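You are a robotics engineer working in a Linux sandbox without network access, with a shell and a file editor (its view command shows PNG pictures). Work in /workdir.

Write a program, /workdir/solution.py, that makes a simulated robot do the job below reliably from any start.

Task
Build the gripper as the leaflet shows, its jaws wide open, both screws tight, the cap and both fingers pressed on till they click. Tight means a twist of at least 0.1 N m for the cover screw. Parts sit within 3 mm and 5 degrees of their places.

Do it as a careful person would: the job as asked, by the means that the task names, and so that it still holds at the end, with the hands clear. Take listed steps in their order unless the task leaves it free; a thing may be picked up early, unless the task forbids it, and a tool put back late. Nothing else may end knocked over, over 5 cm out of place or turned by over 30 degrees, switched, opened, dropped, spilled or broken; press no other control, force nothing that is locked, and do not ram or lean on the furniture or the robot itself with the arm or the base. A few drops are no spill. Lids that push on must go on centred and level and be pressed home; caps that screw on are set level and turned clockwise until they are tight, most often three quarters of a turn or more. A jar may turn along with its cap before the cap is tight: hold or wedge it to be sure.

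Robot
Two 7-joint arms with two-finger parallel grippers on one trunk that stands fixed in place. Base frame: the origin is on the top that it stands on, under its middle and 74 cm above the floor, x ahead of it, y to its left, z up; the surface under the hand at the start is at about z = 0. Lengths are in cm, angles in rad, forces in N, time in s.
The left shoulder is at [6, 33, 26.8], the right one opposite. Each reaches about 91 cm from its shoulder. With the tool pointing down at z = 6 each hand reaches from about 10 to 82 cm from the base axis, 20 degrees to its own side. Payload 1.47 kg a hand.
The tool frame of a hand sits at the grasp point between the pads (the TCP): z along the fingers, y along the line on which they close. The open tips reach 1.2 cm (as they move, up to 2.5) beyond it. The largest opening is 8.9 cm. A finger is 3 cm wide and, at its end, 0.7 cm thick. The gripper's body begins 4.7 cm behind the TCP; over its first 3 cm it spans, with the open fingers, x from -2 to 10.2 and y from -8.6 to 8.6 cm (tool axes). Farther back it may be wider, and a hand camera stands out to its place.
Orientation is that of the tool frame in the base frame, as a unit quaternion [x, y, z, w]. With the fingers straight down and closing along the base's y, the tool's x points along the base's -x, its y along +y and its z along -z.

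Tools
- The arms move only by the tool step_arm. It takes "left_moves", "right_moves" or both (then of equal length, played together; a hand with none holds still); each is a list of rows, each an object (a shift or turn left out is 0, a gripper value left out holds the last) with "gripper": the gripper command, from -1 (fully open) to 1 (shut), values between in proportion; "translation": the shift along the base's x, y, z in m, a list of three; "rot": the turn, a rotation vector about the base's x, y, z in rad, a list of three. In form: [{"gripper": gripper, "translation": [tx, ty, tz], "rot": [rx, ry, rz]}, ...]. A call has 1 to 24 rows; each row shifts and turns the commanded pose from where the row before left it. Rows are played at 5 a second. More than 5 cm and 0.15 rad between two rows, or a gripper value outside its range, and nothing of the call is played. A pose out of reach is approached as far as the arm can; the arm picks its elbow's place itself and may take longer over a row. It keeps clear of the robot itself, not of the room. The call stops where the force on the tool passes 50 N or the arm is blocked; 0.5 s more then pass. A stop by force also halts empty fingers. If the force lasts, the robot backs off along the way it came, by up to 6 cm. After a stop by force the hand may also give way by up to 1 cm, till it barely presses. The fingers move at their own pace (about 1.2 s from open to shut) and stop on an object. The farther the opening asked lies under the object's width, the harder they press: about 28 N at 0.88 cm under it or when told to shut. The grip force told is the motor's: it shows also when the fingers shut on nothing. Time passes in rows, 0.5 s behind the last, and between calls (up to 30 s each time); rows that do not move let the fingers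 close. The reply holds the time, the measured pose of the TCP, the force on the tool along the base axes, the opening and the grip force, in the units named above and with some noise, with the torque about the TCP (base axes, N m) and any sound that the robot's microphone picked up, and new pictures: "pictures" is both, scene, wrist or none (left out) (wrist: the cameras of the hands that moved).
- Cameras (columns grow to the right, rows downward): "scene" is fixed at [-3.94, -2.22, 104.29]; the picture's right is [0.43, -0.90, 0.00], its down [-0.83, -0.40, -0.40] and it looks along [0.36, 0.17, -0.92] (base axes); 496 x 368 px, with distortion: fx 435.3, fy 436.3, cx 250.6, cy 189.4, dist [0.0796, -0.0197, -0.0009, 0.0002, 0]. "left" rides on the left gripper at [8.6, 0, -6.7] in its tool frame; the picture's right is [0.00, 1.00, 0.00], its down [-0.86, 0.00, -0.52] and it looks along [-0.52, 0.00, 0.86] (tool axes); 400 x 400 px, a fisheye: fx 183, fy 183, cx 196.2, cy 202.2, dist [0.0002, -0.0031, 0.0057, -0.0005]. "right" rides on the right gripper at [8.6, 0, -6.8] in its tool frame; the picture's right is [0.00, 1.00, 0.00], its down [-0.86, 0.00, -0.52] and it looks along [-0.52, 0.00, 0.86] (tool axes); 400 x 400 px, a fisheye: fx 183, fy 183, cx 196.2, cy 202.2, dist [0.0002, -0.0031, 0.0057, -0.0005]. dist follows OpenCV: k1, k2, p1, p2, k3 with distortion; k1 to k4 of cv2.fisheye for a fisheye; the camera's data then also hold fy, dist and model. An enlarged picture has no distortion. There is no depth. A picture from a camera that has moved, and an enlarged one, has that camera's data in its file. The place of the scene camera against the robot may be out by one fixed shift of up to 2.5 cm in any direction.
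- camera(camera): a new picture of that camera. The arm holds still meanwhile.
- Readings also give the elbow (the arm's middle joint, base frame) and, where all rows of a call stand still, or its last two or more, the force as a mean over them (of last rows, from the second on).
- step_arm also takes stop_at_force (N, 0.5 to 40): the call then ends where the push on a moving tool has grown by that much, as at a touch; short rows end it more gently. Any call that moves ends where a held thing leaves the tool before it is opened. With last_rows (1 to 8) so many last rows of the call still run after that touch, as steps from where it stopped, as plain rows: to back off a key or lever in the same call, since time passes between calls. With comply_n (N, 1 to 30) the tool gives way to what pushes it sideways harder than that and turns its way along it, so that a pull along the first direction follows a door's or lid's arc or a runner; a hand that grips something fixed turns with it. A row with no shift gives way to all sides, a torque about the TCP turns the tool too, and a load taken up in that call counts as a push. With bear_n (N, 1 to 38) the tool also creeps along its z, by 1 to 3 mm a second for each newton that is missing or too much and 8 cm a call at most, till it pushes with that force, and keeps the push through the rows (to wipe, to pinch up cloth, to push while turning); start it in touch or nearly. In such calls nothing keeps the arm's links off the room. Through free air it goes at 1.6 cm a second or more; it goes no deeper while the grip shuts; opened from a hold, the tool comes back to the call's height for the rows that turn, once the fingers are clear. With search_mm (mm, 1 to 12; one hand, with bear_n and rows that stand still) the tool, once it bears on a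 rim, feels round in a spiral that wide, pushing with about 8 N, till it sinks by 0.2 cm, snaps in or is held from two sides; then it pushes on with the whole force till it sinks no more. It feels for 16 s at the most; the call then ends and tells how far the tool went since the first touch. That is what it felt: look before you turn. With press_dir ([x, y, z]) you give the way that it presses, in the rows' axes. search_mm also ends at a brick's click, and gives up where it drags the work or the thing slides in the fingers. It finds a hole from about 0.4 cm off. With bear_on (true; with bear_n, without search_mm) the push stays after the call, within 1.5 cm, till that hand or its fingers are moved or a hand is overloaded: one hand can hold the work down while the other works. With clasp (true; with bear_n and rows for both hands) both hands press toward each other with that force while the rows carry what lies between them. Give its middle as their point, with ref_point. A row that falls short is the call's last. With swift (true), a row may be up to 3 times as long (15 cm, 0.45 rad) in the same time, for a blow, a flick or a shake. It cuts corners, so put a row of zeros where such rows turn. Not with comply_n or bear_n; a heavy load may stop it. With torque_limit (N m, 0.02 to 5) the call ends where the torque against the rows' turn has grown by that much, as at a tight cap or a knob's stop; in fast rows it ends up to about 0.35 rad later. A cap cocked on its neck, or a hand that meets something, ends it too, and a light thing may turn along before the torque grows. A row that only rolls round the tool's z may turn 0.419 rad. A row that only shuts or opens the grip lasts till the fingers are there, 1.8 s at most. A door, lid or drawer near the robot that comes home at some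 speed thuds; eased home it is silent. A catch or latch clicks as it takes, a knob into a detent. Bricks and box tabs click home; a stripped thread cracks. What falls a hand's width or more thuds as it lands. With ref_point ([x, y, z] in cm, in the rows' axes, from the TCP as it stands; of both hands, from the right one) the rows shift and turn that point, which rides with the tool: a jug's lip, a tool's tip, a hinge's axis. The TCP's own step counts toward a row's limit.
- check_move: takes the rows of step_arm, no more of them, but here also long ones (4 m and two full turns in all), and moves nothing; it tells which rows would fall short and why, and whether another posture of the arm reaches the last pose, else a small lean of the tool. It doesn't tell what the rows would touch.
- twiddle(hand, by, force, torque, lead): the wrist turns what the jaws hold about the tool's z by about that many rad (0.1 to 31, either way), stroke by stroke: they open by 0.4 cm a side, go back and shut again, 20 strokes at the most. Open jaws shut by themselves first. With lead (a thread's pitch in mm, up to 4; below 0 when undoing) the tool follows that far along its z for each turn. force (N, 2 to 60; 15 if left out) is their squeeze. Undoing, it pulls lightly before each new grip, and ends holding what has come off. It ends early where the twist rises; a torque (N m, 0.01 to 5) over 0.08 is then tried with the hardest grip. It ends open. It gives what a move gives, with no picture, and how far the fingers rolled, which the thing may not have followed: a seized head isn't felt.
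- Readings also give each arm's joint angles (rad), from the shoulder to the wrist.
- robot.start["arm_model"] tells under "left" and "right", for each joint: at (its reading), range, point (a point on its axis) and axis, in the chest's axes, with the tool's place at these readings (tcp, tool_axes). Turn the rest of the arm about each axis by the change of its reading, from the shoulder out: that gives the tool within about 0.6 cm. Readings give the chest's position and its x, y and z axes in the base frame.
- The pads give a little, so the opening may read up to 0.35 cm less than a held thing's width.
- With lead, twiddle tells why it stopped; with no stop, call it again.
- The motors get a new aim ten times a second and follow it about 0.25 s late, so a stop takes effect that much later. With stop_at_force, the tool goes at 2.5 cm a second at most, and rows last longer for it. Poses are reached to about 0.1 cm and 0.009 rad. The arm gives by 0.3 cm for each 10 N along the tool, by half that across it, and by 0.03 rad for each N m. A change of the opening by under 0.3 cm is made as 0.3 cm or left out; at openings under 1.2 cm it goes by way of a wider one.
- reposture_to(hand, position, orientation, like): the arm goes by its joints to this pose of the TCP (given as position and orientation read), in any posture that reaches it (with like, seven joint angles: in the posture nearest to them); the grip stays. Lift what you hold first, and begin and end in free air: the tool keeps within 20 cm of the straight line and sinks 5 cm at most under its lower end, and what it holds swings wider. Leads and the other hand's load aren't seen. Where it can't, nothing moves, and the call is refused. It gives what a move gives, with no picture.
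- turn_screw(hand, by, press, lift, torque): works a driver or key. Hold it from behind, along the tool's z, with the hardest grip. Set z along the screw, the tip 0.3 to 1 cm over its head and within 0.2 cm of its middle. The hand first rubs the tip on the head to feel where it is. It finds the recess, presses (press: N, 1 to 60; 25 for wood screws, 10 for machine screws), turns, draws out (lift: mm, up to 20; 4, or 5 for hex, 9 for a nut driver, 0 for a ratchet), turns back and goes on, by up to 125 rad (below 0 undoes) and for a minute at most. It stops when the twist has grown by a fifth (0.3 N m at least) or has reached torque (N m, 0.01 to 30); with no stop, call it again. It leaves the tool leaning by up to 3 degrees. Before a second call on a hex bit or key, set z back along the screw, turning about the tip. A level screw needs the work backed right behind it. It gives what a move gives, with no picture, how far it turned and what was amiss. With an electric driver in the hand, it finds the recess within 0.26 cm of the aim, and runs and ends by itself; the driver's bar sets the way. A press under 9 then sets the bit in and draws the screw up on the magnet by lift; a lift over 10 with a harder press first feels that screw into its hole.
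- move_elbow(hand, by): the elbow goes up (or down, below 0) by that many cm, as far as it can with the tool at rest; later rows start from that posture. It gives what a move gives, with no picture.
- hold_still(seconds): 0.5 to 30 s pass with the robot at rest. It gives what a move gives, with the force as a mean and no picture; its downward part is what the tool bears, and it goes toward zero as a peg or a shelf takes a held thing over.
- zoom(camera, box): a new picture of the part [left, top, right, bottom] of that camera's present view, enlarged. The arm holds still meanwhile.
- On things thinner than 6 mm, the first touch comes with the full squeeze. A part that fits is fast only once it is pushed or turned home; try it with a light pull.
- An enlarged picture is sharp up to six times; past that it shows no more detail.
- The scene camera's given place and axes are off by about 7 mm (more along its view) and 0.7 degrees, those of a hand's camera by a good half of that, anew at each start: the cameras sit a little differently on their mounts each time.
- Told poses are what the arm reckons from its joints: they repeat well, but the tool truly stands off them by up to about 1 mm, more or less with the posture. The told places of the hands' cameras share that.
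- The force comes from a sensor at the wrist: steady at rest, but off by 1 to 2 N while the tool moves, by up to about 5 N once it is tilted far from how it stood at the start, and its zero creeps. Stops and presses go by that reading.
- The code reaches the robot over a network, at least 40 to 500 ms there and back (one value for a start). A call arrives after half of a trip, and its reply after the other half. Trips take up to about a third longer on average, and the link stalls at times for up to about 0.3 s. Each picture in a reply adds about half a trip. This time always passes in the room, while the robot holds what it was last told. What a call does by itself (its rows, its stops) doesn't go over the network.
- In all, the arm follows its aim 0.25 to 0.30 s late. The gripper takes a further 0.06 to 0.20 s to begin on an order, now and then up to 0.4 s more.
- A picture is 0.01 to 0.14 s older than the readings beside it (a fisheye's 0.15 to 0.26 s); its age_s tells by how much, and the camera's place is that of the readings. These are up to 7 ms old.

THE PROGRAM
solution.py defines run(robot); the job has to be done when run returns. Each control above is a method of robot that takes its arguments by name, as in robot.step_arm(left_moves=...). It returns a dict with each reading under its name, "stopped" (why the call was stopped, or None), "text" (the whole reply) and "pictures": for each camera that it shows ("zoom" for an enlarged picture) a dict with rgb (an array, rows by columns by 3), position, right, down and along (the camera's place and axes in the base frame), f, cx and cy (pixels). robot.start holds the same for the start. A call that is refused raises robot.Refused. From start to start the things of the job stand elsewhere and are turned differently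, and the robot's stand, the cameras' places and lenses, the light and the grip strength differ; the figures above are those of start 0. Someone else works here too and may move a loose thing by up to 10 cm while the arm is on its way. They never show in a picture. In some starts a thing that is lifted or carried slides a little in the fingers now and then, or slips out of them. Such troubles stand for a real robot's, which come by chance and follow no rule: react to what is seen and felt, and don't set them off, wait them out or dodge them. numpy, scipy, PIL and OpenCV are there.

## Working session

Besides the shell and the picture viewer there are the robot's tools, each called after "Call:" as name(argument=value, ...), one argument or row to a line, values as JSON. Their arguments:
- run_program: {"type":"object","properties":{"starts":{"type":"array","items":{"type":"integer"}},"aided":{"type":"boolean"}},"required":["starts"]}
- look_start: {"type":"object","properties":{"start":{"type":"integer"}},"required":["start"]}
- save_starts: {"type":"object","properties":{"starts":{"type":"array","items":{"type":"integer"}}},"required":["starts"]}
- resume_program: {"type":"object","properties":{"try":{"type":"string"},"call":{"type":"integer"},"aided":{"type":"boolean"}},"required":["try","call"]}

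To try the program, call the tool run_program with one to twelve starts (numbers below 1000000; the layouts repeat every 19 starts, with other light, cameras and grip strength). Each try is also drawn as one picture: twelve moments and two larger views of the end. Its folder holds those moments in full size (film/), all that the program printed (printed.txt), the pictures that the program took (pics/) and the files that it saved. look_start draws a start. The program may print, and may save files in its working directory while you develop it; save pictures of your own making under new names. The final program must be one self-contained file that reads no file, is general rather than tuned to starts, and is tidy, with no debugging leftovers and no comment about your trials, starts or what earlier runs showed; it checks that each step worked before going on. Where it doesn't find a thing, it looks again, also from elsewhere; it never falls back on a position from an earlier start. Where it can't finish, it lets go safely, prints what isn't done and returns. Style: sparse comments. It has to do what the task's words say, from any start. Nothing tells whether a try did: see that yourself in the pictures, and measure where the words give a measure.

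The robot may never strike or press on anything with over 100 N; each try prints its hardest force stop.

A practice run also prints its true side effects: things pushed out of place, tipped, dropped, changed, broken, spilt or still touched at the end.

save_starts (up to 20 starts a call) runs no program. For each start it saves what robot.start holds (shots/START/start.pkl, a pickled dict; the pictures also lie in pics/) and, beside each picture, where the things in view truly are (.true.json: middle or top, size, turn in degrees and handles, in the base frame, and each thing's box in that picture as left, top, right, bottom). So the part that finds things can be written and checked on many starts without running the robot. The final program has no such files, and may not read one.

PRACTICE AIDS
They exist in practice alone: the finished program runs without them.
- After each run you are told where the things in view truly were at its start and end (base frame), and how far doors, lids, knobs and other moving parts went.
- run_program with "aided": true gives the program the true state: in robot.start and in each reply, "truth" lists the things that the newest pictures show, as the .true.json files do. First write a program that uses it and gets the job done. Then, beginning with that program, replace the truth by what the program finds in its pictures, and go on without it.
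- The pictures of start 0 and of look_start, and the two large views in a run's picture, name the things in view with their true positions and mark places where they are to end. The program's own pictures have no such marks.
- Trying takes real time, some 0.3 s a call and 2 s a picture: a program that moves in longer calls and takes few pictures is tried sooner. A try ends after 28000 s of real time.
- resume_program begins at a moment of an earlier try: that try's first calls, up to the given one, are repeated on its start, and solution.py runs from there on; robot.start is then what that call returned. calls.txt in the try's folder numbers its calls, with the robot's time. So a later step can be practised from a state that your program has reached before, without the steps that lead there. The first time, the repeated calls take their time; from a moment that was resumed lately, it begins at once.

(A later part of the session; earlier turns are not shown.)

View /workdir/runs/002_start1/pics/000_scene.png

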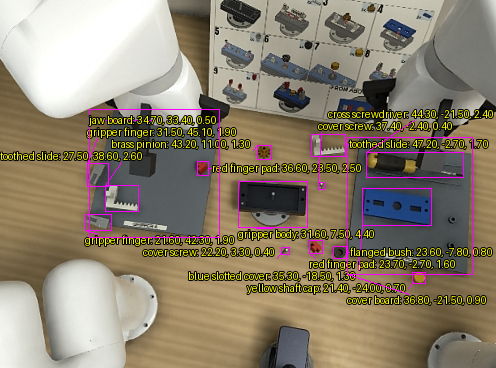

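```bash
cd /workdir; mkdir -p v; cat > mont.py <<'E'
import pickle, numpy as np, cv2
ims=[]
for i in range(19):
    s=pickle.load(open(f'shots/{i}/start.pkl','rb'))
    im=s['pictures']['scene']['rgb'][...,::-1].copy()
    cv2.putText(im,str(i),(5,360),0,0.8,(0,255,255),2)
    ims.append(im)
ims.append(np.zeros_like(ims[0]))
for k in range(3):
    sub=ims[k*9:k*9+9]
    while len(sub)<9: sub.append(np.zeros_like(ims[0]))
    cv2.imwrite(f'v/m{k}.png',np.vstack([np.hstack(sub[r*3:r*3+3]) for r in range(3)]))
E
python3 mont.py
python3 - <<'E'
import json,glob
for i in range(19):
    seen={}
    for c in ['scene','left','right']:
        for t in json.load(open(f'/workdir/shots/{i}/pics/000_{c}.true.json'))['things']:
            seen[(t['name'],tuple(t['centre']))]=t
    print('--',i)
    for k in sorted(seen):
        t=seen[k]; print('  ',t['name'],t['centre'],t['size'],t['yaw'],t['tilt'],t['foot_top_z'], {a:b for a,b in t.items() if a not in ('name','centre','size','yaw','tilt','foot_top_z','box')})
E
```

```text
-- 0
   blue slotted cover [35.3, -13.5, 1.3] [13.6, 5.8, 0.8] -90.0 0 [0.9, 1.7] {}
   brass pinion [14.6, -6.0, 1.3] [2.8, 2.9, 2.6] -56.0 0 [0.0, 2.6] {}
   cover screw [22.6, 6.4, 0.4] [1.1, 1.1, 1.6] -37.0 75 [-0.3, 1.2] {}
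   cover screw [41.4, 5.0, 0.4] [1.1, 1.1, 1.6] 129.0 75 [-0.3, 1.2] {}
   cross screwdriver [44.3, -16.5, 2.4] [20.4, 3.4, 3.1] -90.0 0 [0.9, 4.0] {'handles': [[44.3, -10.9, 2.4]]}
   flanged bush [34.9, -33.5, 0.8] [2.4, 2.4, 1.6] 73.0 0 [0.0, 1.6] {}
   gripper body [32.1, 8.5, 4.4] [13.6, 9.6, 8.8] -102.0 0 [0.0, 8.8] {}
   gripper finger [30.0, 22.2, 1.1] [2.0, 2.0, 4.6] -112.0 106 [-0.6, 2.9] {}
   gripper finger [41.9, 31.9, 1.9] [2.0, 2.0, 4.6] -12.0 90 [0.9, 2.9] {}
   gripper leaflet [62.3, 7.4, 13.3] [42.0, 19.3, 26.5] -90.0 0 [0.0, 26.5] {}
   jaw board [36.8, 36.5, 0.5] [24.0, 26.0, 0.9] -90.0 0 [0.0, 0.9] {}
   red finger pad [44.1, 18.5, 1.6] [1.4, 2.2, 3.1] -158.0 0 [0.0, 3.1] {}
   red finger pad [63.6, 38.5, 1.6] [1.4, 2.2, 3.1] 138.0 0 [0.0, 3.1] {}
   toothed slide [21.5, 38.0, 2.2] [6.7, 4.7, 3.4] -11.0 9 [0.0, 4.4] {}
   toothed slide [29.8, 42.0, 2.6] [6.7, 4.7, 3.4] -90.0 0 [0.9, 4.3] {}
   yellow shaft cap [22.3, 2.4, 0.7] [2.2, 2.2, 1.4] 144.0 0 [0.0, 1.5] {}
-- 1
   blue slotted cover [35.3, -18.5, 1.3] [13.6, 5.8, 0.8] -90.0 0 [0.9, 1.7] {}
   brass pinion [43.2, 11.0, 1.3] [2.8, 2.9, 2.6] -114.0 0 [0.0, 2.6] {}
   cover board [36.8, -21.5, 0.9] [24.0, 26.0, 1.7] -90.0 0 [0.0, 1.7] {}
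   cover screw [22.2, 3.3, 0.4] [1.1, 1.1, 1.6] 138.0 75 [-0.3, 1.2] {}
   cover screw [37.4, -2.4, 0.4] [1.1, 1.1, 1.6] 179.0 75 [-0.3, 1.2] {}
   cross screwdriver [44.3, -21.5, 2.4] [20.4, 3.4, 3.1] -90.0 0 [0.9, 4.0] {'handles': [[44.3, -15.8, 2.4]]}
   flanged bush [23.6, -7.8, 0.8] [2.4, 2.4, 1.6] 146.0 0 [0.0, 1.6] {}
   gripper body [31.6, 7.5, 4.4] [13.6, 9.6, 8.8] -85.0 0 [0.0, 8.8] {}
   gripper finger [21.6, 42.3, 1.9] [2.0, 2.0, 4.6] 150.0 90 [0.9, 2.9] {}
   gripper finger [31.5, 45.1, 1.9] [2.0, 2.0, 4.6] 115.0 90 [0.9, 2.9] {}
   jaw board [34.7, 33.4, 0.5] [24.0, 26.0, 0.9] -88.0 0 [0.0, 0.9] {}
   red finger pad [23.7, -2.7, 1.6] [1.4, 2.2, 3.1] -38.0 0 [0.0, 3.1] {}
   red finger pad [36.6, 23.5, 2.5] [1.4, 2.2, 3.1] -124.0 0 [0.9, 4.0] {}
   toothed slide [27.5, 38.6, 2.6] [6.7, 4.7, 3.4] -88.0 0 [0.9, 4.3] {}
   toothed slide [47.2, -2.7, 1.7] [6.7, 4.7, 3.4] -74.0 0 [0.0, 3.4] {}
   yellow shaft cap [21.4, -24.0, 0.7] [2.2, 2.2, 1.4] 131.0 0 [0.0, 1.5] {}
-- 2
   blue slotted cover [25.3, -18.5, 1.3] [13.6, 5.8, 0.8] -90.0 0 [0.9, 1.7] {}
   brass pinion [29.0, -5.1, 1.3] [2.8, 2.9, 2.6] -102.0 0 [0.0, 2.6] {}
   cover screw [22.2, -42.6, 0.4] [1.1, 1.1, 1.6] -170.0 75 [-0.3, 1.2] {}
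   cover screw [22.2, -33.9, 0.8] [1.1, 1.1, 1.6] -113.0 28 [-0.2, 1.8] {}
   cross screwdriver [34.3, -21.5, 2.4] [20.4, 3.4, 3.1] -90.0 0 [0.9, 4.0] {'handles': [[34.3, -15.9, 2.4]]}
   flanged bush [34.2, 0.4, 0.8] [2.4, 2.4, 1.6] 77.0 0 [0.0, 1.6] {}
   gripper body [23.7, 8.4, 4.4] [13.6, 9.6, 8.8] -92.0 0 [0.0, 8.8] {}
   gripper finger [30.1, 25.7, 1.9] [2.0, 2.0, 4.6] -126.0 90 [0.9, 2.9] {}
   gripper finger [39.7, 9.7, 1.0] [2.0, 2.0, 4.6] -102.0 90 [0.0, 2.0] {}
   gripper leaflet [52.3, 5.0, 13.3] [42.0, 19.3, 26.5] -90.0 0 [0.0, 26.5] {}
   jaw board [27.0, 31.8, 0.5] [24.0, 26.0, 0.9] -91.0 0 [0.0, 0.9] {}
   red finger pad [10.9, 10.1, 1.6] [1.4, 2.2, 3.1] -5.0 0 [0.0, 3.1] {}
   red finger pad [33.5, 13.7, 1.6] [1.4, 2.2, 3.1] 63.0 0 [0.0, 3.1] {}
   toothed slide [19.1, 48.8, 1.7] [6.7, 4.7, 3.4] -130.0 0 [0.0, 3.4] {}
   toothed slide [20.1, 37.4, 2.6] [6.7, 4.7, 3.4] -91.0 0 [0.9, 4.3] {}
   yellow shaft cap [12.2, -39.7, 0.7] [2.2, 2.2, 1.4] -121.0 0 [0.0, 1.5] {}
-- 3
   blue slotted cover [30.3, -18.5, 1.3] [13.6, 5.8, 0.8] -90.0 0 [0.9, 1.7] {}
   brass pinion [40.1, 0.9, 1.3] [2.8, 2.9, 2.6] -111.0 0 [0.0, 2.6] {}
   cover board [31.8, -21.5, 0.9] [24.0, 26.0, 1.7] -90.0 0 [0.0, 1.7] {}
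   cover screw [19.0, -37.2, 0.4] [1.1, 1.1, 1.6] -117.0 75 [-0.3, 1.2] {}
   cover screw [36.0, -13.0, 1.3] [1.1, 1.1, 1.6] 45.0 75 [0.6, 2.1] {}
   cross screwdriver [39.3, -21.5, 2.4] [20.4, 3.4, 3.1] -90.0 0 [0.9, 4.0] {'handles': [[39.3, -15.8, 2.4]]}
   flanged bush [16.3, -21.5, 0.8] [2.4, 2.4, 1.6] -8.0 0 [0.0, 1.6] {}
   gripper body [28.8, 5.0, 4.4] [13.6, 9.6, 8.8] -90.0 0 [0.0, 8.8] {}
   gripper finger [14.1, 26.5, 1.0] [2.0, 2.0, 4.6] -164.0 90 [0.0, 2.0] {}
   gripper finger [31.9, 24.9, 1.9] [2.0, 2.0, 4.6] 162.0 90 [0.9, 2.9] {}
   jaw board [29.1, 32.9, 0.5] [24.0, 26.0, 0.9] -82.0 0 [0.0, 0.9] {}
   red finger pad [36.4, -5.2, 1.6] [1.4, 2.2, 3.1] -35.0 0 [0.0, 3.1] {}
   red finger pad [39.5, 15.5, 1.6] [1.4, 2.2, 3.1] -43.0 0 [0.0, 3.1] {}
   toothed slide [21.4, 37.4, 2.6] [6.7, 4.7, 3.4] -82.0 0 [0.9, 4.3] {}
   toothed slide [39.3, 48.7, 2.4] [6.7, 4.7, 3.4] -51.0 12 [0.0, 4.7] {}
   yellow shaft cap [26.5, -5.4, 0.7] [2.2, 2.2, 1.4] -101.0 0 [0.0, 1.5] {}
-- 4
   blue slotted cover [30.3, -28.5, 1.3] [13.6, 5.8, 0.8] -90.0 0 [0.9, 1.7] {}
   brass pinion [18.6, -10.0, 1.3] [2.8, 2.9, 2.6] 12.0 0 [0.0, 2.6] {}
   cover board [31.8, -31.5, 0.9] [24.0, 26.0, 1.7] -90.0 0 [0.0, 1.7] {}
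   cover screw [26.8, -43.1, 1.3] [1.1, 1.1, 1.6] -25.0 73 [0.4, 2.2] {}
   cover screw [40.1, -16.9, 0.4] [1.1, 1.1, 1.6] -172.0 75 [-0.3, 1.2] {}
   cross screwdriver [39.3, -31.5, 2.4] [20.4, 3.4, 3.1] -90.0 0 [0.9, 4.0] {'handles': [[39.3, -25.8, 2.4]]}
   flanged bush [18.8, -4.7, 0.8] [2.4, 2.4, 1.6] -60.0 0 [0.0, 1.6] {}
   gripper body [32.5, -3.0, 4.4] [13.6, 9.6, 8.8] -102.0 0 [0.0, 8.8] {}
   gripper finger [38.8, -9.3, 1.0] [2.0, 2.0, 4.6] -168.0 90 [0.0, 2.0] {}
   gripper finger [44.1, 11.3, 1.4] [2.0, 2.0, 4.6] -56.0 90 [0.0, 2.8] {}
   gripper leaflet [58.1, -6.7, 13.3] [42.0, 19.3, 26.5] -89.0 0 [0.0, 26.5] {}
   red finger pad [13.5, 23.5, 1.6] [1.4, 2.2, 3.1] -60.0 0 [0.0, 3.1] {}
   red finger pad [30.2, 11.4, 2.5] [1.4, 2.2, 3.1] 167.0 0 [0.9, 4.0] {}
   toothed slide [22.1, 27.5, 2.6] [6.7, 4.7, 3.4] -83.0 0 [0.9, 4.3] {}
   toothed slide [26.7, 37.9, 1.7] [6.7, 4.7, 3.4] -94.0 0 [0.0, 3.4] {}
   yellow shaft cap [7.5, -42.0, 0.7] [2.2, 2.2, 1.4] -75.0 0 [0.0, 1.5] {}
-- 5
   blue slotted cover [35.3, -23.5, 1.3] [13.6, 5.8, 0.8] -90.0 0 [0.9, 1.7] {}
   brass pinion [48.5, -8.2, 1.3] [2.8, 2.9, 2.6] 40.0 0 [0.0, 2.6] {}
   cover board [36.8, -26.5, 0.9] [24.0, 26.0, 1.7] -90.0 0 [0.0, 1.7] {}
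   cover screw [17.0, -40.7, 0.4] [1.1, 1.1, 1.6] -170.0 75 [-0.3, 1.2] {}
   cover screw [19.2, -4.6, 0.4] [1.1, 1.1, 1.6] -158.0 75 [-0.3, 1.2] {}
   cross screwdriver [44.3, -26.5, 2.4] [20.4, 3.4, 3.1] -90.0 0 [0.9, 4.0] {'handles': [[44.3, -20.8, 2.4]]}
   flanged bush [39.4, -37.0, 1.7] [2.4, 2.4, 1.6] -141.0 0 [0.9, 2.5] {}
   gripper body [30.4, 1.3, 4.4] [13.6, 9.6, 8.8] -74.0 0 [0.0, 8.8] {}
   gripper finger [19.6, 29.6, 1.0] [2.0, 2.0, 4.6] 175.0 90 [0.0, 2.0] {}
   gripper finger [41.0, 37.9, 1.9] [2.0, 2.0, 4.6] -13.0 90 [0.9, 2.9] {}
   jaw board [36.8, 26.5, 0.5] [24.0, 26.0, 0.9] -90.0 0 [0.0, 0.9] {}
   red finger pad [32.2, 15.1, 2.5] [1.4, 2.2, 3.1] 131.0 0 [0.9, 4.0] {}
   red finger pad [46.0, 46.1, 1.6] [1.4, 2.2, 3.1] -133.0 0 [0.0, 3.1] {}
   toothed slide [29.8, 32.0, 2.6] [6.7, 4.7, 3.4] -90.0 0 [0.9, 4.3] {}
   toothed slide [41.5, 15.6, 2.6] [6.7, 4.7, 3.4] -155.0 0 [0.9, 4.3] {}
   yellow shaft cap [40.2, -1.1, 0.7] [2.2, 2.2, 1.4] -117.0 0 [0.0, 1.5] {}
-- 6
   blue slotted cover [35.3, -23.5, 1.3] [13.6, 5.8, 0.8] -90.0 0 [0.9, 1.7] {}
   brass pinion [45.9, 10.2, 1.3] [2.8, 2.9, 2.6] 153.0 0 [0.0, 2.6] {}
   cover board [36.8, -26.5, 0.9] [24.0, 26.0, 1.7] -90.0 0 [0.0, 1.7] {}
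   cover screw [21.0, -36.0, 0.4] [1.1, 1.1, 1.6] 31.0 75 [-0.3, 1.2] {}
   cover screw [22.6, -18.2, 0.8] [1.1, 1.1, 1.6] -178.0 180 [0.0, 1.6] {}
   cross screwdriver [44.3, -26.5, 2.4] [20.4, 3.4, 3.1] -90.0 0 [0.9, 4.0] {'handles': [[44.3, -20.8, 2.4]]}
   flanged bush [34.9, -45.4, 0.8] [2.4, 2.4, 1.6] -40.0 0 [0.0, 1.6] {}
   gripper body [33.0, -0.3, 4.4] [13.6, 9.6, 8.8] -99.0 0 [0.0, 8.8] {}
   gripper finger [18.6, 18.7, 1.0] [2.0, 2.0, 4.6] 180.0 90 [0.0, 2.0] {}
   gripper finger [34.7, 41.1, 1.4] [2.0, 2.0, 4.6] 87.0 112 [-0.6, 3.4] {}
   gripper leaflet [63.2, 2.6, 13.3] [42.0, 19.3, 26.5] -90.0 0 [0.0, 26.5] {}
   red finger pad [45.1, 29.2, 2.5] [1.4, 2.2, 3.1] -134.0 0 [0.9, 4.0] {}
   red finger pad [61.2, 32.8, 1.6] [1.4, 2.2, 3.1] 131.0 0 [0.0, 3.1] {}
   toothed slide [28.0, 33.6, 2.6] [6.7, 4.7, 3.4] -93.0 0 [0.9, 4.3] {}
   toothed slide [44.4, -5.3, 1.7] [6.7, 4.7, 3.4] 36.0 0 [0.0, 3.4] {}
   yellow shaft cap [53.2, -27.0, 0.7] [2.2, 2.2, 1.4] 43.0 0 [0.0, 1.5] {}
-- 7
   blue slotted cover [33.4, -13.2, 1.3] [13.6, 5.8, 0.8] -89.0 0 [0.9, 1.7] {}
   brass pinion [21.6, -0.3, 1.3] [2.8, 2.9, 2.6] -108.0 0 [0.0, 2.6] {}
   cover screw [18.3, -8.0, 0.4] [1.1, 1.1, 1.6] 78.0 75 [-0.3, 1.2] {}
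   cover screw [26.0, -5.4, 1.3] [1.1, 1.1, 1.6] 95.0 76 [0.5, 2.2] {}
   cross screwdriver [42.5, -16.1, 2.4] [20.4, 3.4, 3.1] -89.0 0 [0.9, 4.0] {'handles': [[42.4, -10.5, 2.4]]}
   flanged bush [24.8, 18.5, 0.8] [2.4, 2.4, 1.6] -21.0 0 [0.0, 1.6] {}
   gripper body [35.2, 6.5, 4.4] [13.6, 9.6, 8.8] -77.0 0 [0.0, 8.8] {}
   gripper finger [23.7, 9.7, 1.0] [2.0, 2.0, 4.6] 33.0 90 [0.0, 2.0] {}
   gripper finger [47.5, 19.9, 1.0] [2.0, 2.0, 4.6] -62.0 90 [0.0, 2.0] {}
   gripper leaflet [63.1, 8.3, 13.3] [42.0, 19.3, 26.5] -90.0 0 [0.0, 26.5] {}
   jaw board [34.3, 38.0, 0.5] [24.0, 26.0, 0.9] -90.0 0 [0.0, 0.9] {}
   red finger pad [36.2, 32.2, 2.5] [1.4, 2.2, 3.1] -171.0 0 [0.9, 4.0] {}
   red finger pad [49.1, 13.2, 1.6] [1.4, 2.2, 3.1] -116.0 0 [0.0, 3.1] {}
   toothed slide [27.3, 43.4, 2.6] [6.7, 4.7, 3.4] -90.0 0 [0.9, 4.3] {}
   toothed slide [34.7, 52.1, 2.3] [6.7, 4.7, 3.4] 101.0 9 [0.0, 4.6] {}
   yellow shaft cap [56.1, -25.1, 0.7] [2.2, 2.2, 1.4] -60.0 0 [0.0, 1.5] {}
-- 8
   blue slotted cover [35.3, -43.5, 1.3] [13.6, 5.8, 0.8] -90.0 0 [0.9, 1.7] {}
   brass pinion [22.9, -54.5, 1.9] [2.8, 2.9, 2.6] -114.0 35 [-0.3, 4.1] {}
   cover board [36.8, -46.5, 0.9] [24.0, 26.0, 1.7] -90.0 0 [0.0, 1.7] {}
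   cover screw [15.9, -55.6, 0.4] [1.1, 1.1, 1.6] 64.0 75 [-0.3, 1.2] {}
   cover screw [28.6, -27.3, 0.4] [1.1, 1.1, 1.6] -17.0 76 [-0.4, 1.3] {}
   flanged bush [39.9, -54.0, 1.7] [2.4, 2.4, 1.6] 99.0 0 [0.9, 2.5] {}
   gripper body [37.5, -22.3, 4.4] [13.6, 9.6, 8.8] -92.0 0 [0.0, 8.8] {}
   gripper finger [19.9, -15.0, 1.0] [2.0, 2.0, 4.6] 145.0 90 [0.0, 2.0] {}
   gripper finger [21.1, -4.6, 1.0] [2.0, 2.0, 4.6] -118.0 90 [0.0, 2.0] {}
   gripper leaflet [61.5, -20.7, 13.3] [42.0, 19.3, 26.5] -90.0 0 [0.0, 26.5] {}
   jaw board [36.8, 6.5, 0.5] [24.0, 26.0, 0.9] -90.0 0 [0.0, 0.9] {}
   red finger pad [37.4, 18.4, 2.5] [1.4, 2.2, 3.1] -71.0 0 [0.9, 4.0] {}
   red finger pad [38.8, -11.8, 1.6] [1.4, 2.2, 3.1] -134.0 0 [0.0, 3.1] {}
   toothed slide [11.3, 2.1, 1.7] [6.7, 4.7, 3.4] 87.0 0 [0.0, 3.4] {}
   toothed slide [29.8, 12.0, 2.6] [6.7, 4.7, 3.4] -90.0 0 [0.9, 4.3] {}
   yellow shaft cap [20.4, -62.4, 0.7] [2.2, 2.2, 1.4] 114.0 0 [0.0, 1.5] {}
-- 9
   blue slotted cover [35.3, -23.5, 1.3] [13.6, 5.8, 0.8] -90.0 0 [0.9, 1.7] {}
   brass pinion [26.8, -44.6, 1.3] [2.8, 2.9, 2.6] -144.0 0 [0.0, 2.6] {}
   cover screw [23.2, -10.5, 0.4] [1.1, 1.1, 1.6] -137.0 75 [-0.3, 1.2] {}
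   cover screw [26.2, -1.2, 0.4] [1.1, 1.1, 1.6] 6.0 75 [-0.3, 1.2] {}
   cross screwdriver [44.3, -26.5, 2.4] [20.4, 3.4, 3.1] -90.0 0 [0.9, 4.0] {'handles': [[44.3, -20.8, 2.4]]}
   flanged bush [13.2, -14.2, 0.8] [2.4, 2.4, 1.6] -165.0 0 [0.0, 1.6] {}
   gripper body [34.0, 0.3, 4.4] [13.6, 9.6, 8.8] -97.0 0 [0.0, 8.8] {}
   gripper finger [20.4, 33.0, 1.0] [2.0, 2.0, 4.6] -95.0 90 [0.0, 2.0] {}
   gripper finger [44.9, 7.5, 1.0] [2.0, 2.0, 4.6] -92.0 90 [0.0, 2.0] {}
   gripper leaflet [61.5, 0.4, 13.3] [42.0, 19.3, 26.5] -90.0 0 [0.0, 26.5] {}
   jaw board [35.1, 24.0, 0.5] [24.0, 26.0, 0.9] -88.0 0 [0.0, 0.9] {}
   red finger pad [31.9, -10.1, 1.6] [1.4, 2.2, 3.1] -140.0 0 [0.0, 3.1] {}
   red finger pad [33.7, 31.2, 2.5] [1.4, 2.2, 3.1] 162.0 0 [0.9, 4.0] {}
   toothed slide [22.4, 8.1, 1.7] [6.7, 4.7, 3.4] 54.0 0 [0.0, 3.4] {}
   toothed slide [28.0, 29.2, 2.6] [6.7, 4.7, 3.4] -88.0 0 [0.9, 4.3] {}
   yellow shaft cap [47.6, -7.1, 0.7] [2.2, 2.2, 1.4] -61.0 0 [0.0, 1.5] {}
-- 10
   blue slotted cover [35.6, -22.9, 1.3] [13.6, 5.8, 0.8] -90.0 0 [0.9, 1.7] {}
   brass pinion [35.7, 8.5, 1.3] [2.8, 2.9, 2.6] 86.0 0 [0.0, 2.6] {}
   cover board [37.1, -25.9, 0.9] [24.0, 26.0, 1.7] -90.0 0 [0.0, 1.7] {}
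   cover screw [5.1, -17.1, 0.4] [1.1, 1.1, 1.6] 158.0 76 [-0.4, 1.3] {}
   cover screw [24.6, -46.4, 0.4] [1.1, 1.1, 1.6] -147.0 75 [-0.3, 1.2] {}
   cross screwdriver [44.6, -25.8, 2.4] [20.4, 3.4, 3.1] -90.0 0 [0.9, 4.0] {'handles': [[44.6, -20.2, 2.4]]}
   flanged bush [14.0, -41.6, 0.8] [2.4, 2.4, 1.6] 16.0 0 [0.0, 1.6] {}
   gripper body [30.4, -2.3, 4.4] [13.6, 9.6, 8.8] -93.0 0 [0.0, 8.8] {}
   gripper finger [19.1, 18.9, 1.1] [2.0, 2.0, 4.6] -169.0 106 [-0.6, 2.8] {}
   gripper finger [25.7, 25.0, 1.9] [2.0, 2.0, 4.6] -51.0 90 [0.9, 2.9] {}
   jaw board [34.6, 27.1, 0.5] [24.0, 26.0, 0.9] -89.0 0 [0.0, 0.9] {}
   red finger pad [13.8, 18.8, 1.6] [1.4, 2.2, 3.1] 46.0 0 [0.0, 3.1] {}
   red finger pad [39.6, 36.5, 2.5] [1.4, 2.2, 3.1] -107.0 0 [0.9, 4.0] {}
   toothed slide [24.3, 46.0, 1.7] [6.7, 4.7, 3.4] -67.0 0 [0.0, 3.4] {}
   toothed slide [27.5, 32.5, 2.6] [6.7, 4.7, 3.4] -89.0 0 [0.9, 4.3] {}
   yellow shaft cap [40.0, 0.6, 0.7] [2.2, 2.2, 1.4] -131.0 0 [0.0, 1.5] {}
-- 11
   blue slotted cover [35.3, -18.5, 1.3] [13.6, 5.8, 0.8] -90.0 0 [0.9, 1.7] {}
   brass pinion [21.5, -37.2, 1.3] [2.8, 2.9, 2.6] 140.0 0 [0.0, 2.6] {}
   cover board [36.8, -21.5, 0.9] [24.0, 26.0, 1.7] -90.0 0 [0.0, 1.7] {}
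   cover screw [28.0, -6.8, 0.4] [1.1, 1.1, 1.6] -65.0 76 [-0.4, 1.3] {}
   cover screw [35.1, -40.5, 0.4] [1.1, 1.1, 1.6] -33.0 75 [-0.3, 1.2] {}
   cross screwdriver [44.3, -21.5, 2.4] [20.4, 3.4, 3.1] -90.0 0 [0.9, 4.0] {'handles': [[44.3, -15.8, 2.4]]}
   flanged bush [17.2, -1.6, 0.8] [2.4, 2.4, 1.6] -167.0 0 [0.0, 1.6] {}
   gripper body [31.8, 8.9, 4.4] [13.6, 9.6, 8.8] -116.0 0 [0.0, 8.8] {}
   gripper finger [34.5, -5.4, 1.0] [2.0, 2.0, 4.6] 71.0 90 [0.0, 2.0] {}
   gripper finger [42.6, 43.7, 1.9] [2.0, 2.0, 4.6] 10.0 90 [0.9, 2.9] {}
   gripper leaflet [63.1, 6.9, 13.3] [42.0, 19.3, 26.5] -90.0 0 [0.0, 26.5] {}
   red finger pad [29.1, 23.4, 2.5] [1.4, 2.2, 3.1] 78.0 0 [0.9, 4.0] {}
   red finger pad [49.5, 8.3, 1.6] [1.4, 2.2, 3.1] -84.0 0 [0.0, 3.1] {}
   toothed slide [28.8, 47.3, 2.0] [6.7, 4.7, 3.4] 17.0 15 [-0.5, 4.6] {}
   toothed slide [29.2, 38.4, 2.6] [6.7, 4.7, 3.4] -93.0 0 [0.9, 4.3] {}
   yellow shaft cap [39.7, -32.7, 1.6] [2.2, 2.2, 1.4] 15.0 0 [0.9, 2.4] {}
-- 12
   blue slotted cover [35.3, -13.5, 1.3] [13.6, 5.8, 0.8] -90.0 0 [0.9, 1.7] {}
   brass pinion [18.3, -30.0, 1.3] [2.8, 2.9, 2.6] 99.0 0 [0.0, 2.6] {}
   cover board [36.8, -16.5, 0.9] [24.0, 26.0, 1.7] -90.0 0 [0.0, 1.7] {}
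   cover screw [20.9, 7.0, 0.4] [1.1, 1.1, 1.6] 91.0 75 [-0.3, 1.2] {}
   cover screw [40.0, -33.7, 0.4] [1.1, 1.1, 1.6] 67.0 75 [-0.3, 1.2] {}
   cross screwdriver [44.3, -16.5, 2.4] [20.4, 3.4, 3.1] -90.0 0 [0.9, 4.0] {'handles': [[44.3, -10.9, 2.4]]}
   flanged bush [21.2, -20.2, 0.8] [2.4, 2.4, 1.6] -76.0 180 [0.0, 1.6] {}
   gripper body [35.5, 13.6, 4.4] [13.6, 9.6, 8.8] -83.0 0 [0.0, 8.8] {}
   gripper finger [34.0, 45.1, 1.9] [2.0, 2.0, 4.6] 76.0 90 [0.9, 2.9] {}
   gripper finger [40.9, 27.9, 1.9] [2.0, 2.0, 4.6] 93.0 90 [0.9, 2.9] {}
   jaw board [33.5, 35.5, 0.5] [24.0, 26.0, 0.9] -89.0 0 [0.0, 0.9] {}
   red finger pad [20.8, 14.7, 1.6] [1.4, 2.2, 3.1] -59.0 0 [0.0, 3.1] {}
   red finger pad [39.1, 50.8, 1.6] [1.4, 2.2, 3.1] -109.0 0 [0.0, 3.1] {}
   toothed slide [26.4, 40.9, 2.6] [6.7, 4.7, 3.4] -89.0 0 [0.9, 4.3] {}
   toothed slide [34.4, 29.1, 2.6] [6.7, 4.7, 3.4] -167.0 0 [0.9, 4.3] {}
   yellow shaft cap [11.8, -6.1, 0.7] [2.2, 2.2, 1.4] 26.0 0 [0.0, 1.5] {}
-- 13
   blue slotted cover [33.9, -8.9, 1.3] [13.6, 5.8, 0.8] -92.0 0 [0.9, 1.7] {}
   brass pinion [26.8, 12.8, 1.3] [2.8, 2.9, 2.6] 113.0 0 [0.0, 2.6] {}
   cover screw [23.5, -0.8, 1.3] [1.1, 1.1, 1.6] -128.0 76 [0.5, 2.2] {}
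   cover screw [39.7, -6.5, 1.3] [1.1, 1.1, 1.6] -4.0 76 [0.5, 2.2] {}
   cross screwdriver [42.8, -12.2, 2.4] [20.4, 3.4, 3.1] -92.0 0 [0.9, 4.0] {'handles': [[43.0, -6.6, 2.4]]}
   flanged bush [22.6, -17.1, 1.7] [2.4, 2.4, 1.6] 42.0 0 [0.9, 2.5] {}
   gripper body [37.6, 16.7, 4.4] [13.6, 9.6, 8.8] -96.0 0 [0.0, 8.8] {}
   gripper finger [20.1, 34.1, 1.0] [2.0, 2.0, 4.6] 168.0 90 [0.0, 2.0] {}
   gripper finger [50.0, 29.8, 1.9] [2.0, 2.0, 4.6] -34.0 90 [0.9, 2.9] {}
   gripper leaflet [62.3, 15.0, 13.3] [42.0, 19.3, 26.5] -90.0 0 [0.0, 26.5] {}
   jaw board [36.8, 41.5, 0.5] [24.0, 26.0, 0.9] -90.0 0 [0.0, 0.9] {}
   red finger pad [42.7, 40.5, 2.5] [1.4, 2.2, 3.1] -40.0 0 [0.9, 4.0] {}
   red finger pad [57.5, 49.6, 1.6] [1.4, 2.2, 3.1] 4.0 0 [0.0, 3.1] {}
   toothed slide [29.8, 47.0, 2.6] [6.7, 4.7, 3.4] -90.0 0 [0.9, 4.3] {}
   toothed slide [50.4, 49.9, 2.5] [6.7, 4.7, 3.4] 130.0 12 [0.0, 5.0] {}
   yellow shaft cap [24.5, -11.6, 1.6] [2.2, 2.2, 1.4] 69.0 0 [0.9, 2.4] {}
-- 14
   blue slotted cover [30.6, -14.9, 1.3] [13.6, 5.8, 0.8] -86.0 0 [0.9, 1.7] {}
   brass pinion [3.8, -8.9, 1.3] [2.8, 2.9, 2.6] -123.0 0 [0.0, 2.6] {}
   cover board [32.3, -17.8, 0.9] [24.0, 26.0, 1.7] -86.0 0 [0.0, 1.7] {}
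   cover screw [20.7, 7.5, 0.4] [1.1, 1.1, 1.6] 57.0 75 [-0.3, 1.2] {}
   cover screw [45.1, 3.4, 0.4] [1.1, 1.1, 1.6] 7.0 75 [-0.3, 1.2] {}
   cross screwdriver [39.7, -17.3, 2.4] [20.4, 3.4, 3.1] -86.0 0 [0.9, 4.0] {'handles': [[39.4, -11.6, 2.4]]}
   flanged bush [11.7, -0.5, 0.8] [2.4, 2.4, 1.6] -148.0 0 [0.0, 1.6] {}
   gripper body [31.7, 7.9, 4.4] [13.6, 9.6, 8.8] -101.0 0 [0.0, 8.8] {}
   gripper finger [15.5, 1.1, 1.0] [2.0, 2.0, 4.6] 1.0 90 [0.0, 2.0] {}
   gripper finger [34.4, 22.0, 1.0] [2.0, 2.0, 4.6] -146.0 90 [0.0, 2.0] {}
   jaw board [31.8, 36.5, 0.5] [24.0, 26.0, 0.9] -90.0 0 [0.0, 0.9] {}
   red finger pad [36.5, 34.1, 2.5] [1.4, 2.2, 3.1] -77.0 0 [0.9, 4.0] {}
   red finger pad [36.5, 53.1, 1.6] [1.4, 2.2, 3.1] -59.0 0 [0.0, 3.1] {}
   toothed slide [24.8, 42.0, 2.6] [6.7, 4.7, 3.4] -90.0 0 [0.9, 4.3] {}
   toothed slide [52.0, 38.2, 1.7] [6.7, 4.7, 3.4] -24.0 0 [0.0, 3.4] {}
   yellow shaft cap [24.7, -31.2, 1.2] [2.2, 2.2, 1.4] -114.0 34 [-0.2, 2.6] {}
-- 15
   blue slotted cover [35.3, -13.5, 1.3] [13.6, 5.8, 0.8] -90.0 0 [0.9, 1.7] {}
   brass pinion [31.2, -36.3, 1.3] [2.8, 2.9, 2.6] -128.0 0 [0.0, 2.6] {}
   cover board [36.8, -16.5, 0.9] [24.0, 26.0, 1.7] -90.0 0 [0.0, 1.7] {}
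   cover screw [27.7, -7.2, 1.3] [1.1, 1.1, 1.6] -79.0 76 [0.5, 2.2] {}
   cover screw [43.2, -36.2, 0.4] [1.1, 1.1, 1.6] -113.0 75 [-0.3, 1.2] {}
   cross screwdriver [44.3, -16.5, 2.4] [20.4, 3.4, 3.1] -90.0 0 [0.9, 4.0] {'handles': [[44.3, -10.8, 2.4]]}
   flanged bush [19.8, -28.0, 0.8] [2.4, 2.4, 1.6] -55.0 0 [0.0, 1.6] {}
   gripper body [37.6, 12.5, 4.4] [13.6, 9.6, 8.8] -77.0 0 [0.0, 8.8] {}
   gripper finger [25.6, 20.6, 1.0] [2.0, 2.0, 4.6] -104.0 90 [0.0, 2.0] {}
   gripper finger [40.9, 51.9, 1.0] [2.0, 2.0, 4.6] 177.0 90 [0.0, 2.0] {}
   jaw board [36.8, 36.5, 0.5] [24.0, 26.0, 0.9] -90.0 0 [0.0, 0.9] {}
   red finger pad [16.7, 43.0, 1.6] [1.4, 2.2, 3.1] 100.0 0 [0.0, 3.1] {}
   red finger pad [54.9, 38.6, 1.6] [1.4, 2.2, 3.1] -1.0 0 [0.0, 3.1] {}
   toothed slide [29.8, 42.0, 2.6] [6.7, 4.7, 3.4] -90.0 0 [0.9, 4.3] {}
   toothed slide [32.6, 25.9, 2.4] [6.7, 4.7, 3.4] 92.0 13 [0.0, 4.8] {}
   yellow shaft cap [23.6, 11.3, 0.7] [2.2, 2.2, 1.4] -105.0 0 [0.0, 1.5] {}
-- 16
   blue slotted cover [30.6, -19.8, 1.3] [13.6, 5.8, 0.8] -93.0 0 [0.9, 1.7] {}
   brass pinion [19.0, -23.2, 2.2] [2.8, 2.9, 2.6] 174.0 0 [0.9, 3.5] {}
   cover board [31.9, -22.8, 0.9] [24.0, 26.0, 1.7] -93.0 0 [0.0, 1.7] {}
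   cover screw [15.2, 2.1, 0.4] [1.1, 1.1, 1.6] -159.0 75 [-0.3, 1.2] {}
   cover screw [20.7, -8.7, 0.4] [1.1, 1.1, 1.6] 48.0 76 [-0.4, 1.3] {}
   cross screwdriver [39.4, -23.2, 2.4] [20.4, 3.4, 3.1] -93.0 0 [0.9, 4.0] {'handles': [[39.7, -17.6, 2.4]]}
   flanged bush [22.4, -6.0, 0.8] [2.4, 2.4, 1.6] -135.0 0 [0.0, 1.6] {}
   gripper body [26.5, 4.7, 4.4] [13.6, 9.6, 8.8] -94.0 0 [0.0, 8.8] {}
   gripper finger [17.0, 34.1, 1.2] [2.0, 2.0, 4.6] 173.0 86 [0.0, 2.4] {}
   gripper finger [36.7, 33.4, 1.9] [2.0, 2.0, 4.6] -144.0 90 [0.9, 2.9] {}
   gripper leaflet [57.9, 5.4, 13.3] [42.0, 19.3, 26.5] -90.0 0 [0.0, 26.5] {}
   red finger pad [34.8, 14.6, 1.6] [1.4, 2.2, 3.1] -119.0 0 [0.0, 3.1] {}
   red finger pad [44.1, 26.3, 2.5] [1.4, 2.2, 3.1] -23.0 0 [0.9, 4.0] {}
   toothed slide [24.8, 37.0, 2.6] [6.7, 4.7, 3.4] -90.0 0 [0.9, 4.3] {}
   toothed slide [32.6, 26.5, 2.6] [6.7, 4.7, 3.4] -5.0 0 [0.9, 4.3] {}
   yellow shaft cap [14.1, -8.4, 0.7] [2.2, 2.2, 1.4] 0.0 0 [0.0, 1.5] {}
-- 17
   blue slotted cover [35.3, -23.5, 1.3] [13.6, 5.8, 0.8] -90.0 0 [0.9, 1.7] {}
   brass pinion [29.7, -8.5, 1.3] [2.8, 2.9, 2.6] 91.0 0 [0.0, 2.6] {}
   cover board [36.8, -26.5, 0.9] [24.0, 26.0, 1.7] -90.0 0 [0.0, 1.7] {}
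   cover screw [12.2, -41.8, 0.4] [1.1, 1.1, 1.6] 79.0 76 [-0.4, 1.3] {}
   cover screw [19.1, -16.5, 0.4] [1.1, 1.1, 1.6] -140.0 75 [-0.3, 1.2] {}
   cross screwdriver [44.3, -26.5, 2.4] [20.4, 3.4, 3.1] -90.0 0 [0.9, 4.0] {'handles': [[44.3, -20.8, 2.4]]}
   flanged bush [42.4, -10.2, 0.8] [2.4, 2.4, 1.6] -107.0 0 [0.0, 1.6] {}
   gripper body [32.1, 3.2, 4.4] [13.6, 9.6, 8.8] -95.0 0 [0.0, 8.8] {}
   gripper finger [37.4, 19.8, 1.9] [2.0, 2.0, 4.6] -55.0 90 [0.9, 2.9] {}
   gripper finger [50.2, 34.8, 1.0] [2.0, 2.0, 4.6] -5.0 90 [0.0, 2.0] {}
   gripper leaflet [62.5, 1.4, 13.3] [42.0, 19.3, 26.5] -92.0 0 [0.0, 26.5] {}
   red finger pad [29.7, 17.6, 2.5] [1.4, 2.2, 3.1] 175.0 0 [0.9, 4.0] {}
   red finger pad [46.4, 36.4, 2.5] [1.4, 2.2, 3.1] 108.0 0 [0.9, 4.0] {}
   toothed slide [22.0, -8.9, 1.7] [6.7, 4.7, 3.4] 101.0 0 [0.0, 3.4] {}
   toothed slide [27.2, 33.1, 2.6] [6.7, 4.7, 3.4] -92.0 0 [0.9, 4.3] {}
   yellow shaft cap [36.5, -13.7, 1.2] [2.2, 2.2, 1.4] 66.0 38 [-0.2, 2.6] {}
-- 18
   blue slotted cover [35.3, -23.5, 1.3] [13.6, 5.8, 0.8] -90.0 0 [0.9, 1.7] {}
   brass pinion [19.7, -19.2, 1.3] [2.8, 2.9, 2.6] -93.0 0 [0.0, 2.6] {}
   cover screw [21.1, -40.6, 0.4] [1.1, 1.1, 1.6] 78.0 76 [-0.4, 1.3] {}
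   cover screw [26.2, -8.7, 0.4] [1.1, 1.1, 1.6] -13.0 75 [-0.3, 1.2] {}
   cross screwdriver [44.3, -26.5, 2.4] [20.4, 3.4, 3.1] -90.0 0 [0.9, 4.0] {'handles': [[44.3, -20.8, 2.4]]}
   flanged bush [43.2, -6.2, 0.8] [2.4, 2.4, 1.6] 87.0 0 [0.0, 1.6] {}
   gripper body [36.7, 3.7, 4.4] [13.6, 9.6, 8.8] -88.0 0 [0.0, 8.8] {}
   gripper finger [36.2, 14.3, 1.9] [2.0, 2.0, 4.6] -170.0 90 [0.9, 2.9] {}
   gripper finger [40.3, 31.8, 1.9] [2.0, 2.0, 4.6] 66.0 90 [0.9, 2.9] {}
   gripper leaflet [61.5, -0.9, 13.3] [42.0, 19.3, 26.5] -90.0 0 [0.0, 26.5] {}
   jaw board [36.0, 25.7, 0.5] [24.0, 26.0, 0.9] -94.0 0 [0.0, 0.9] {}
   red finger pad [30.0, 15.3, 2.5] [1.4, 2.2, 3.1] -16.0 0 [0.9, 4.0] {}
   red finger pad [39.0, -9.7, 1.6] [1.4, 2.2, 3.1] 6.0 0 [0.0, 3.1] {}
   toothed slide [19.0, 25.6, 1.7] [6.7, 4.7, 3.4] -110.0 0 [0.0, 3.4] {}
   toothed slide [29.5, 31.7, 2.6] [6.7, 4.7, 3.4] -94.0 0 [0.9, 4.3] {}
   yellow shaft cap [18.2, -36.3, 0.7] [2.2, 2.2, 1.4] 53.0 0 [0.0, 1.5] {}
```

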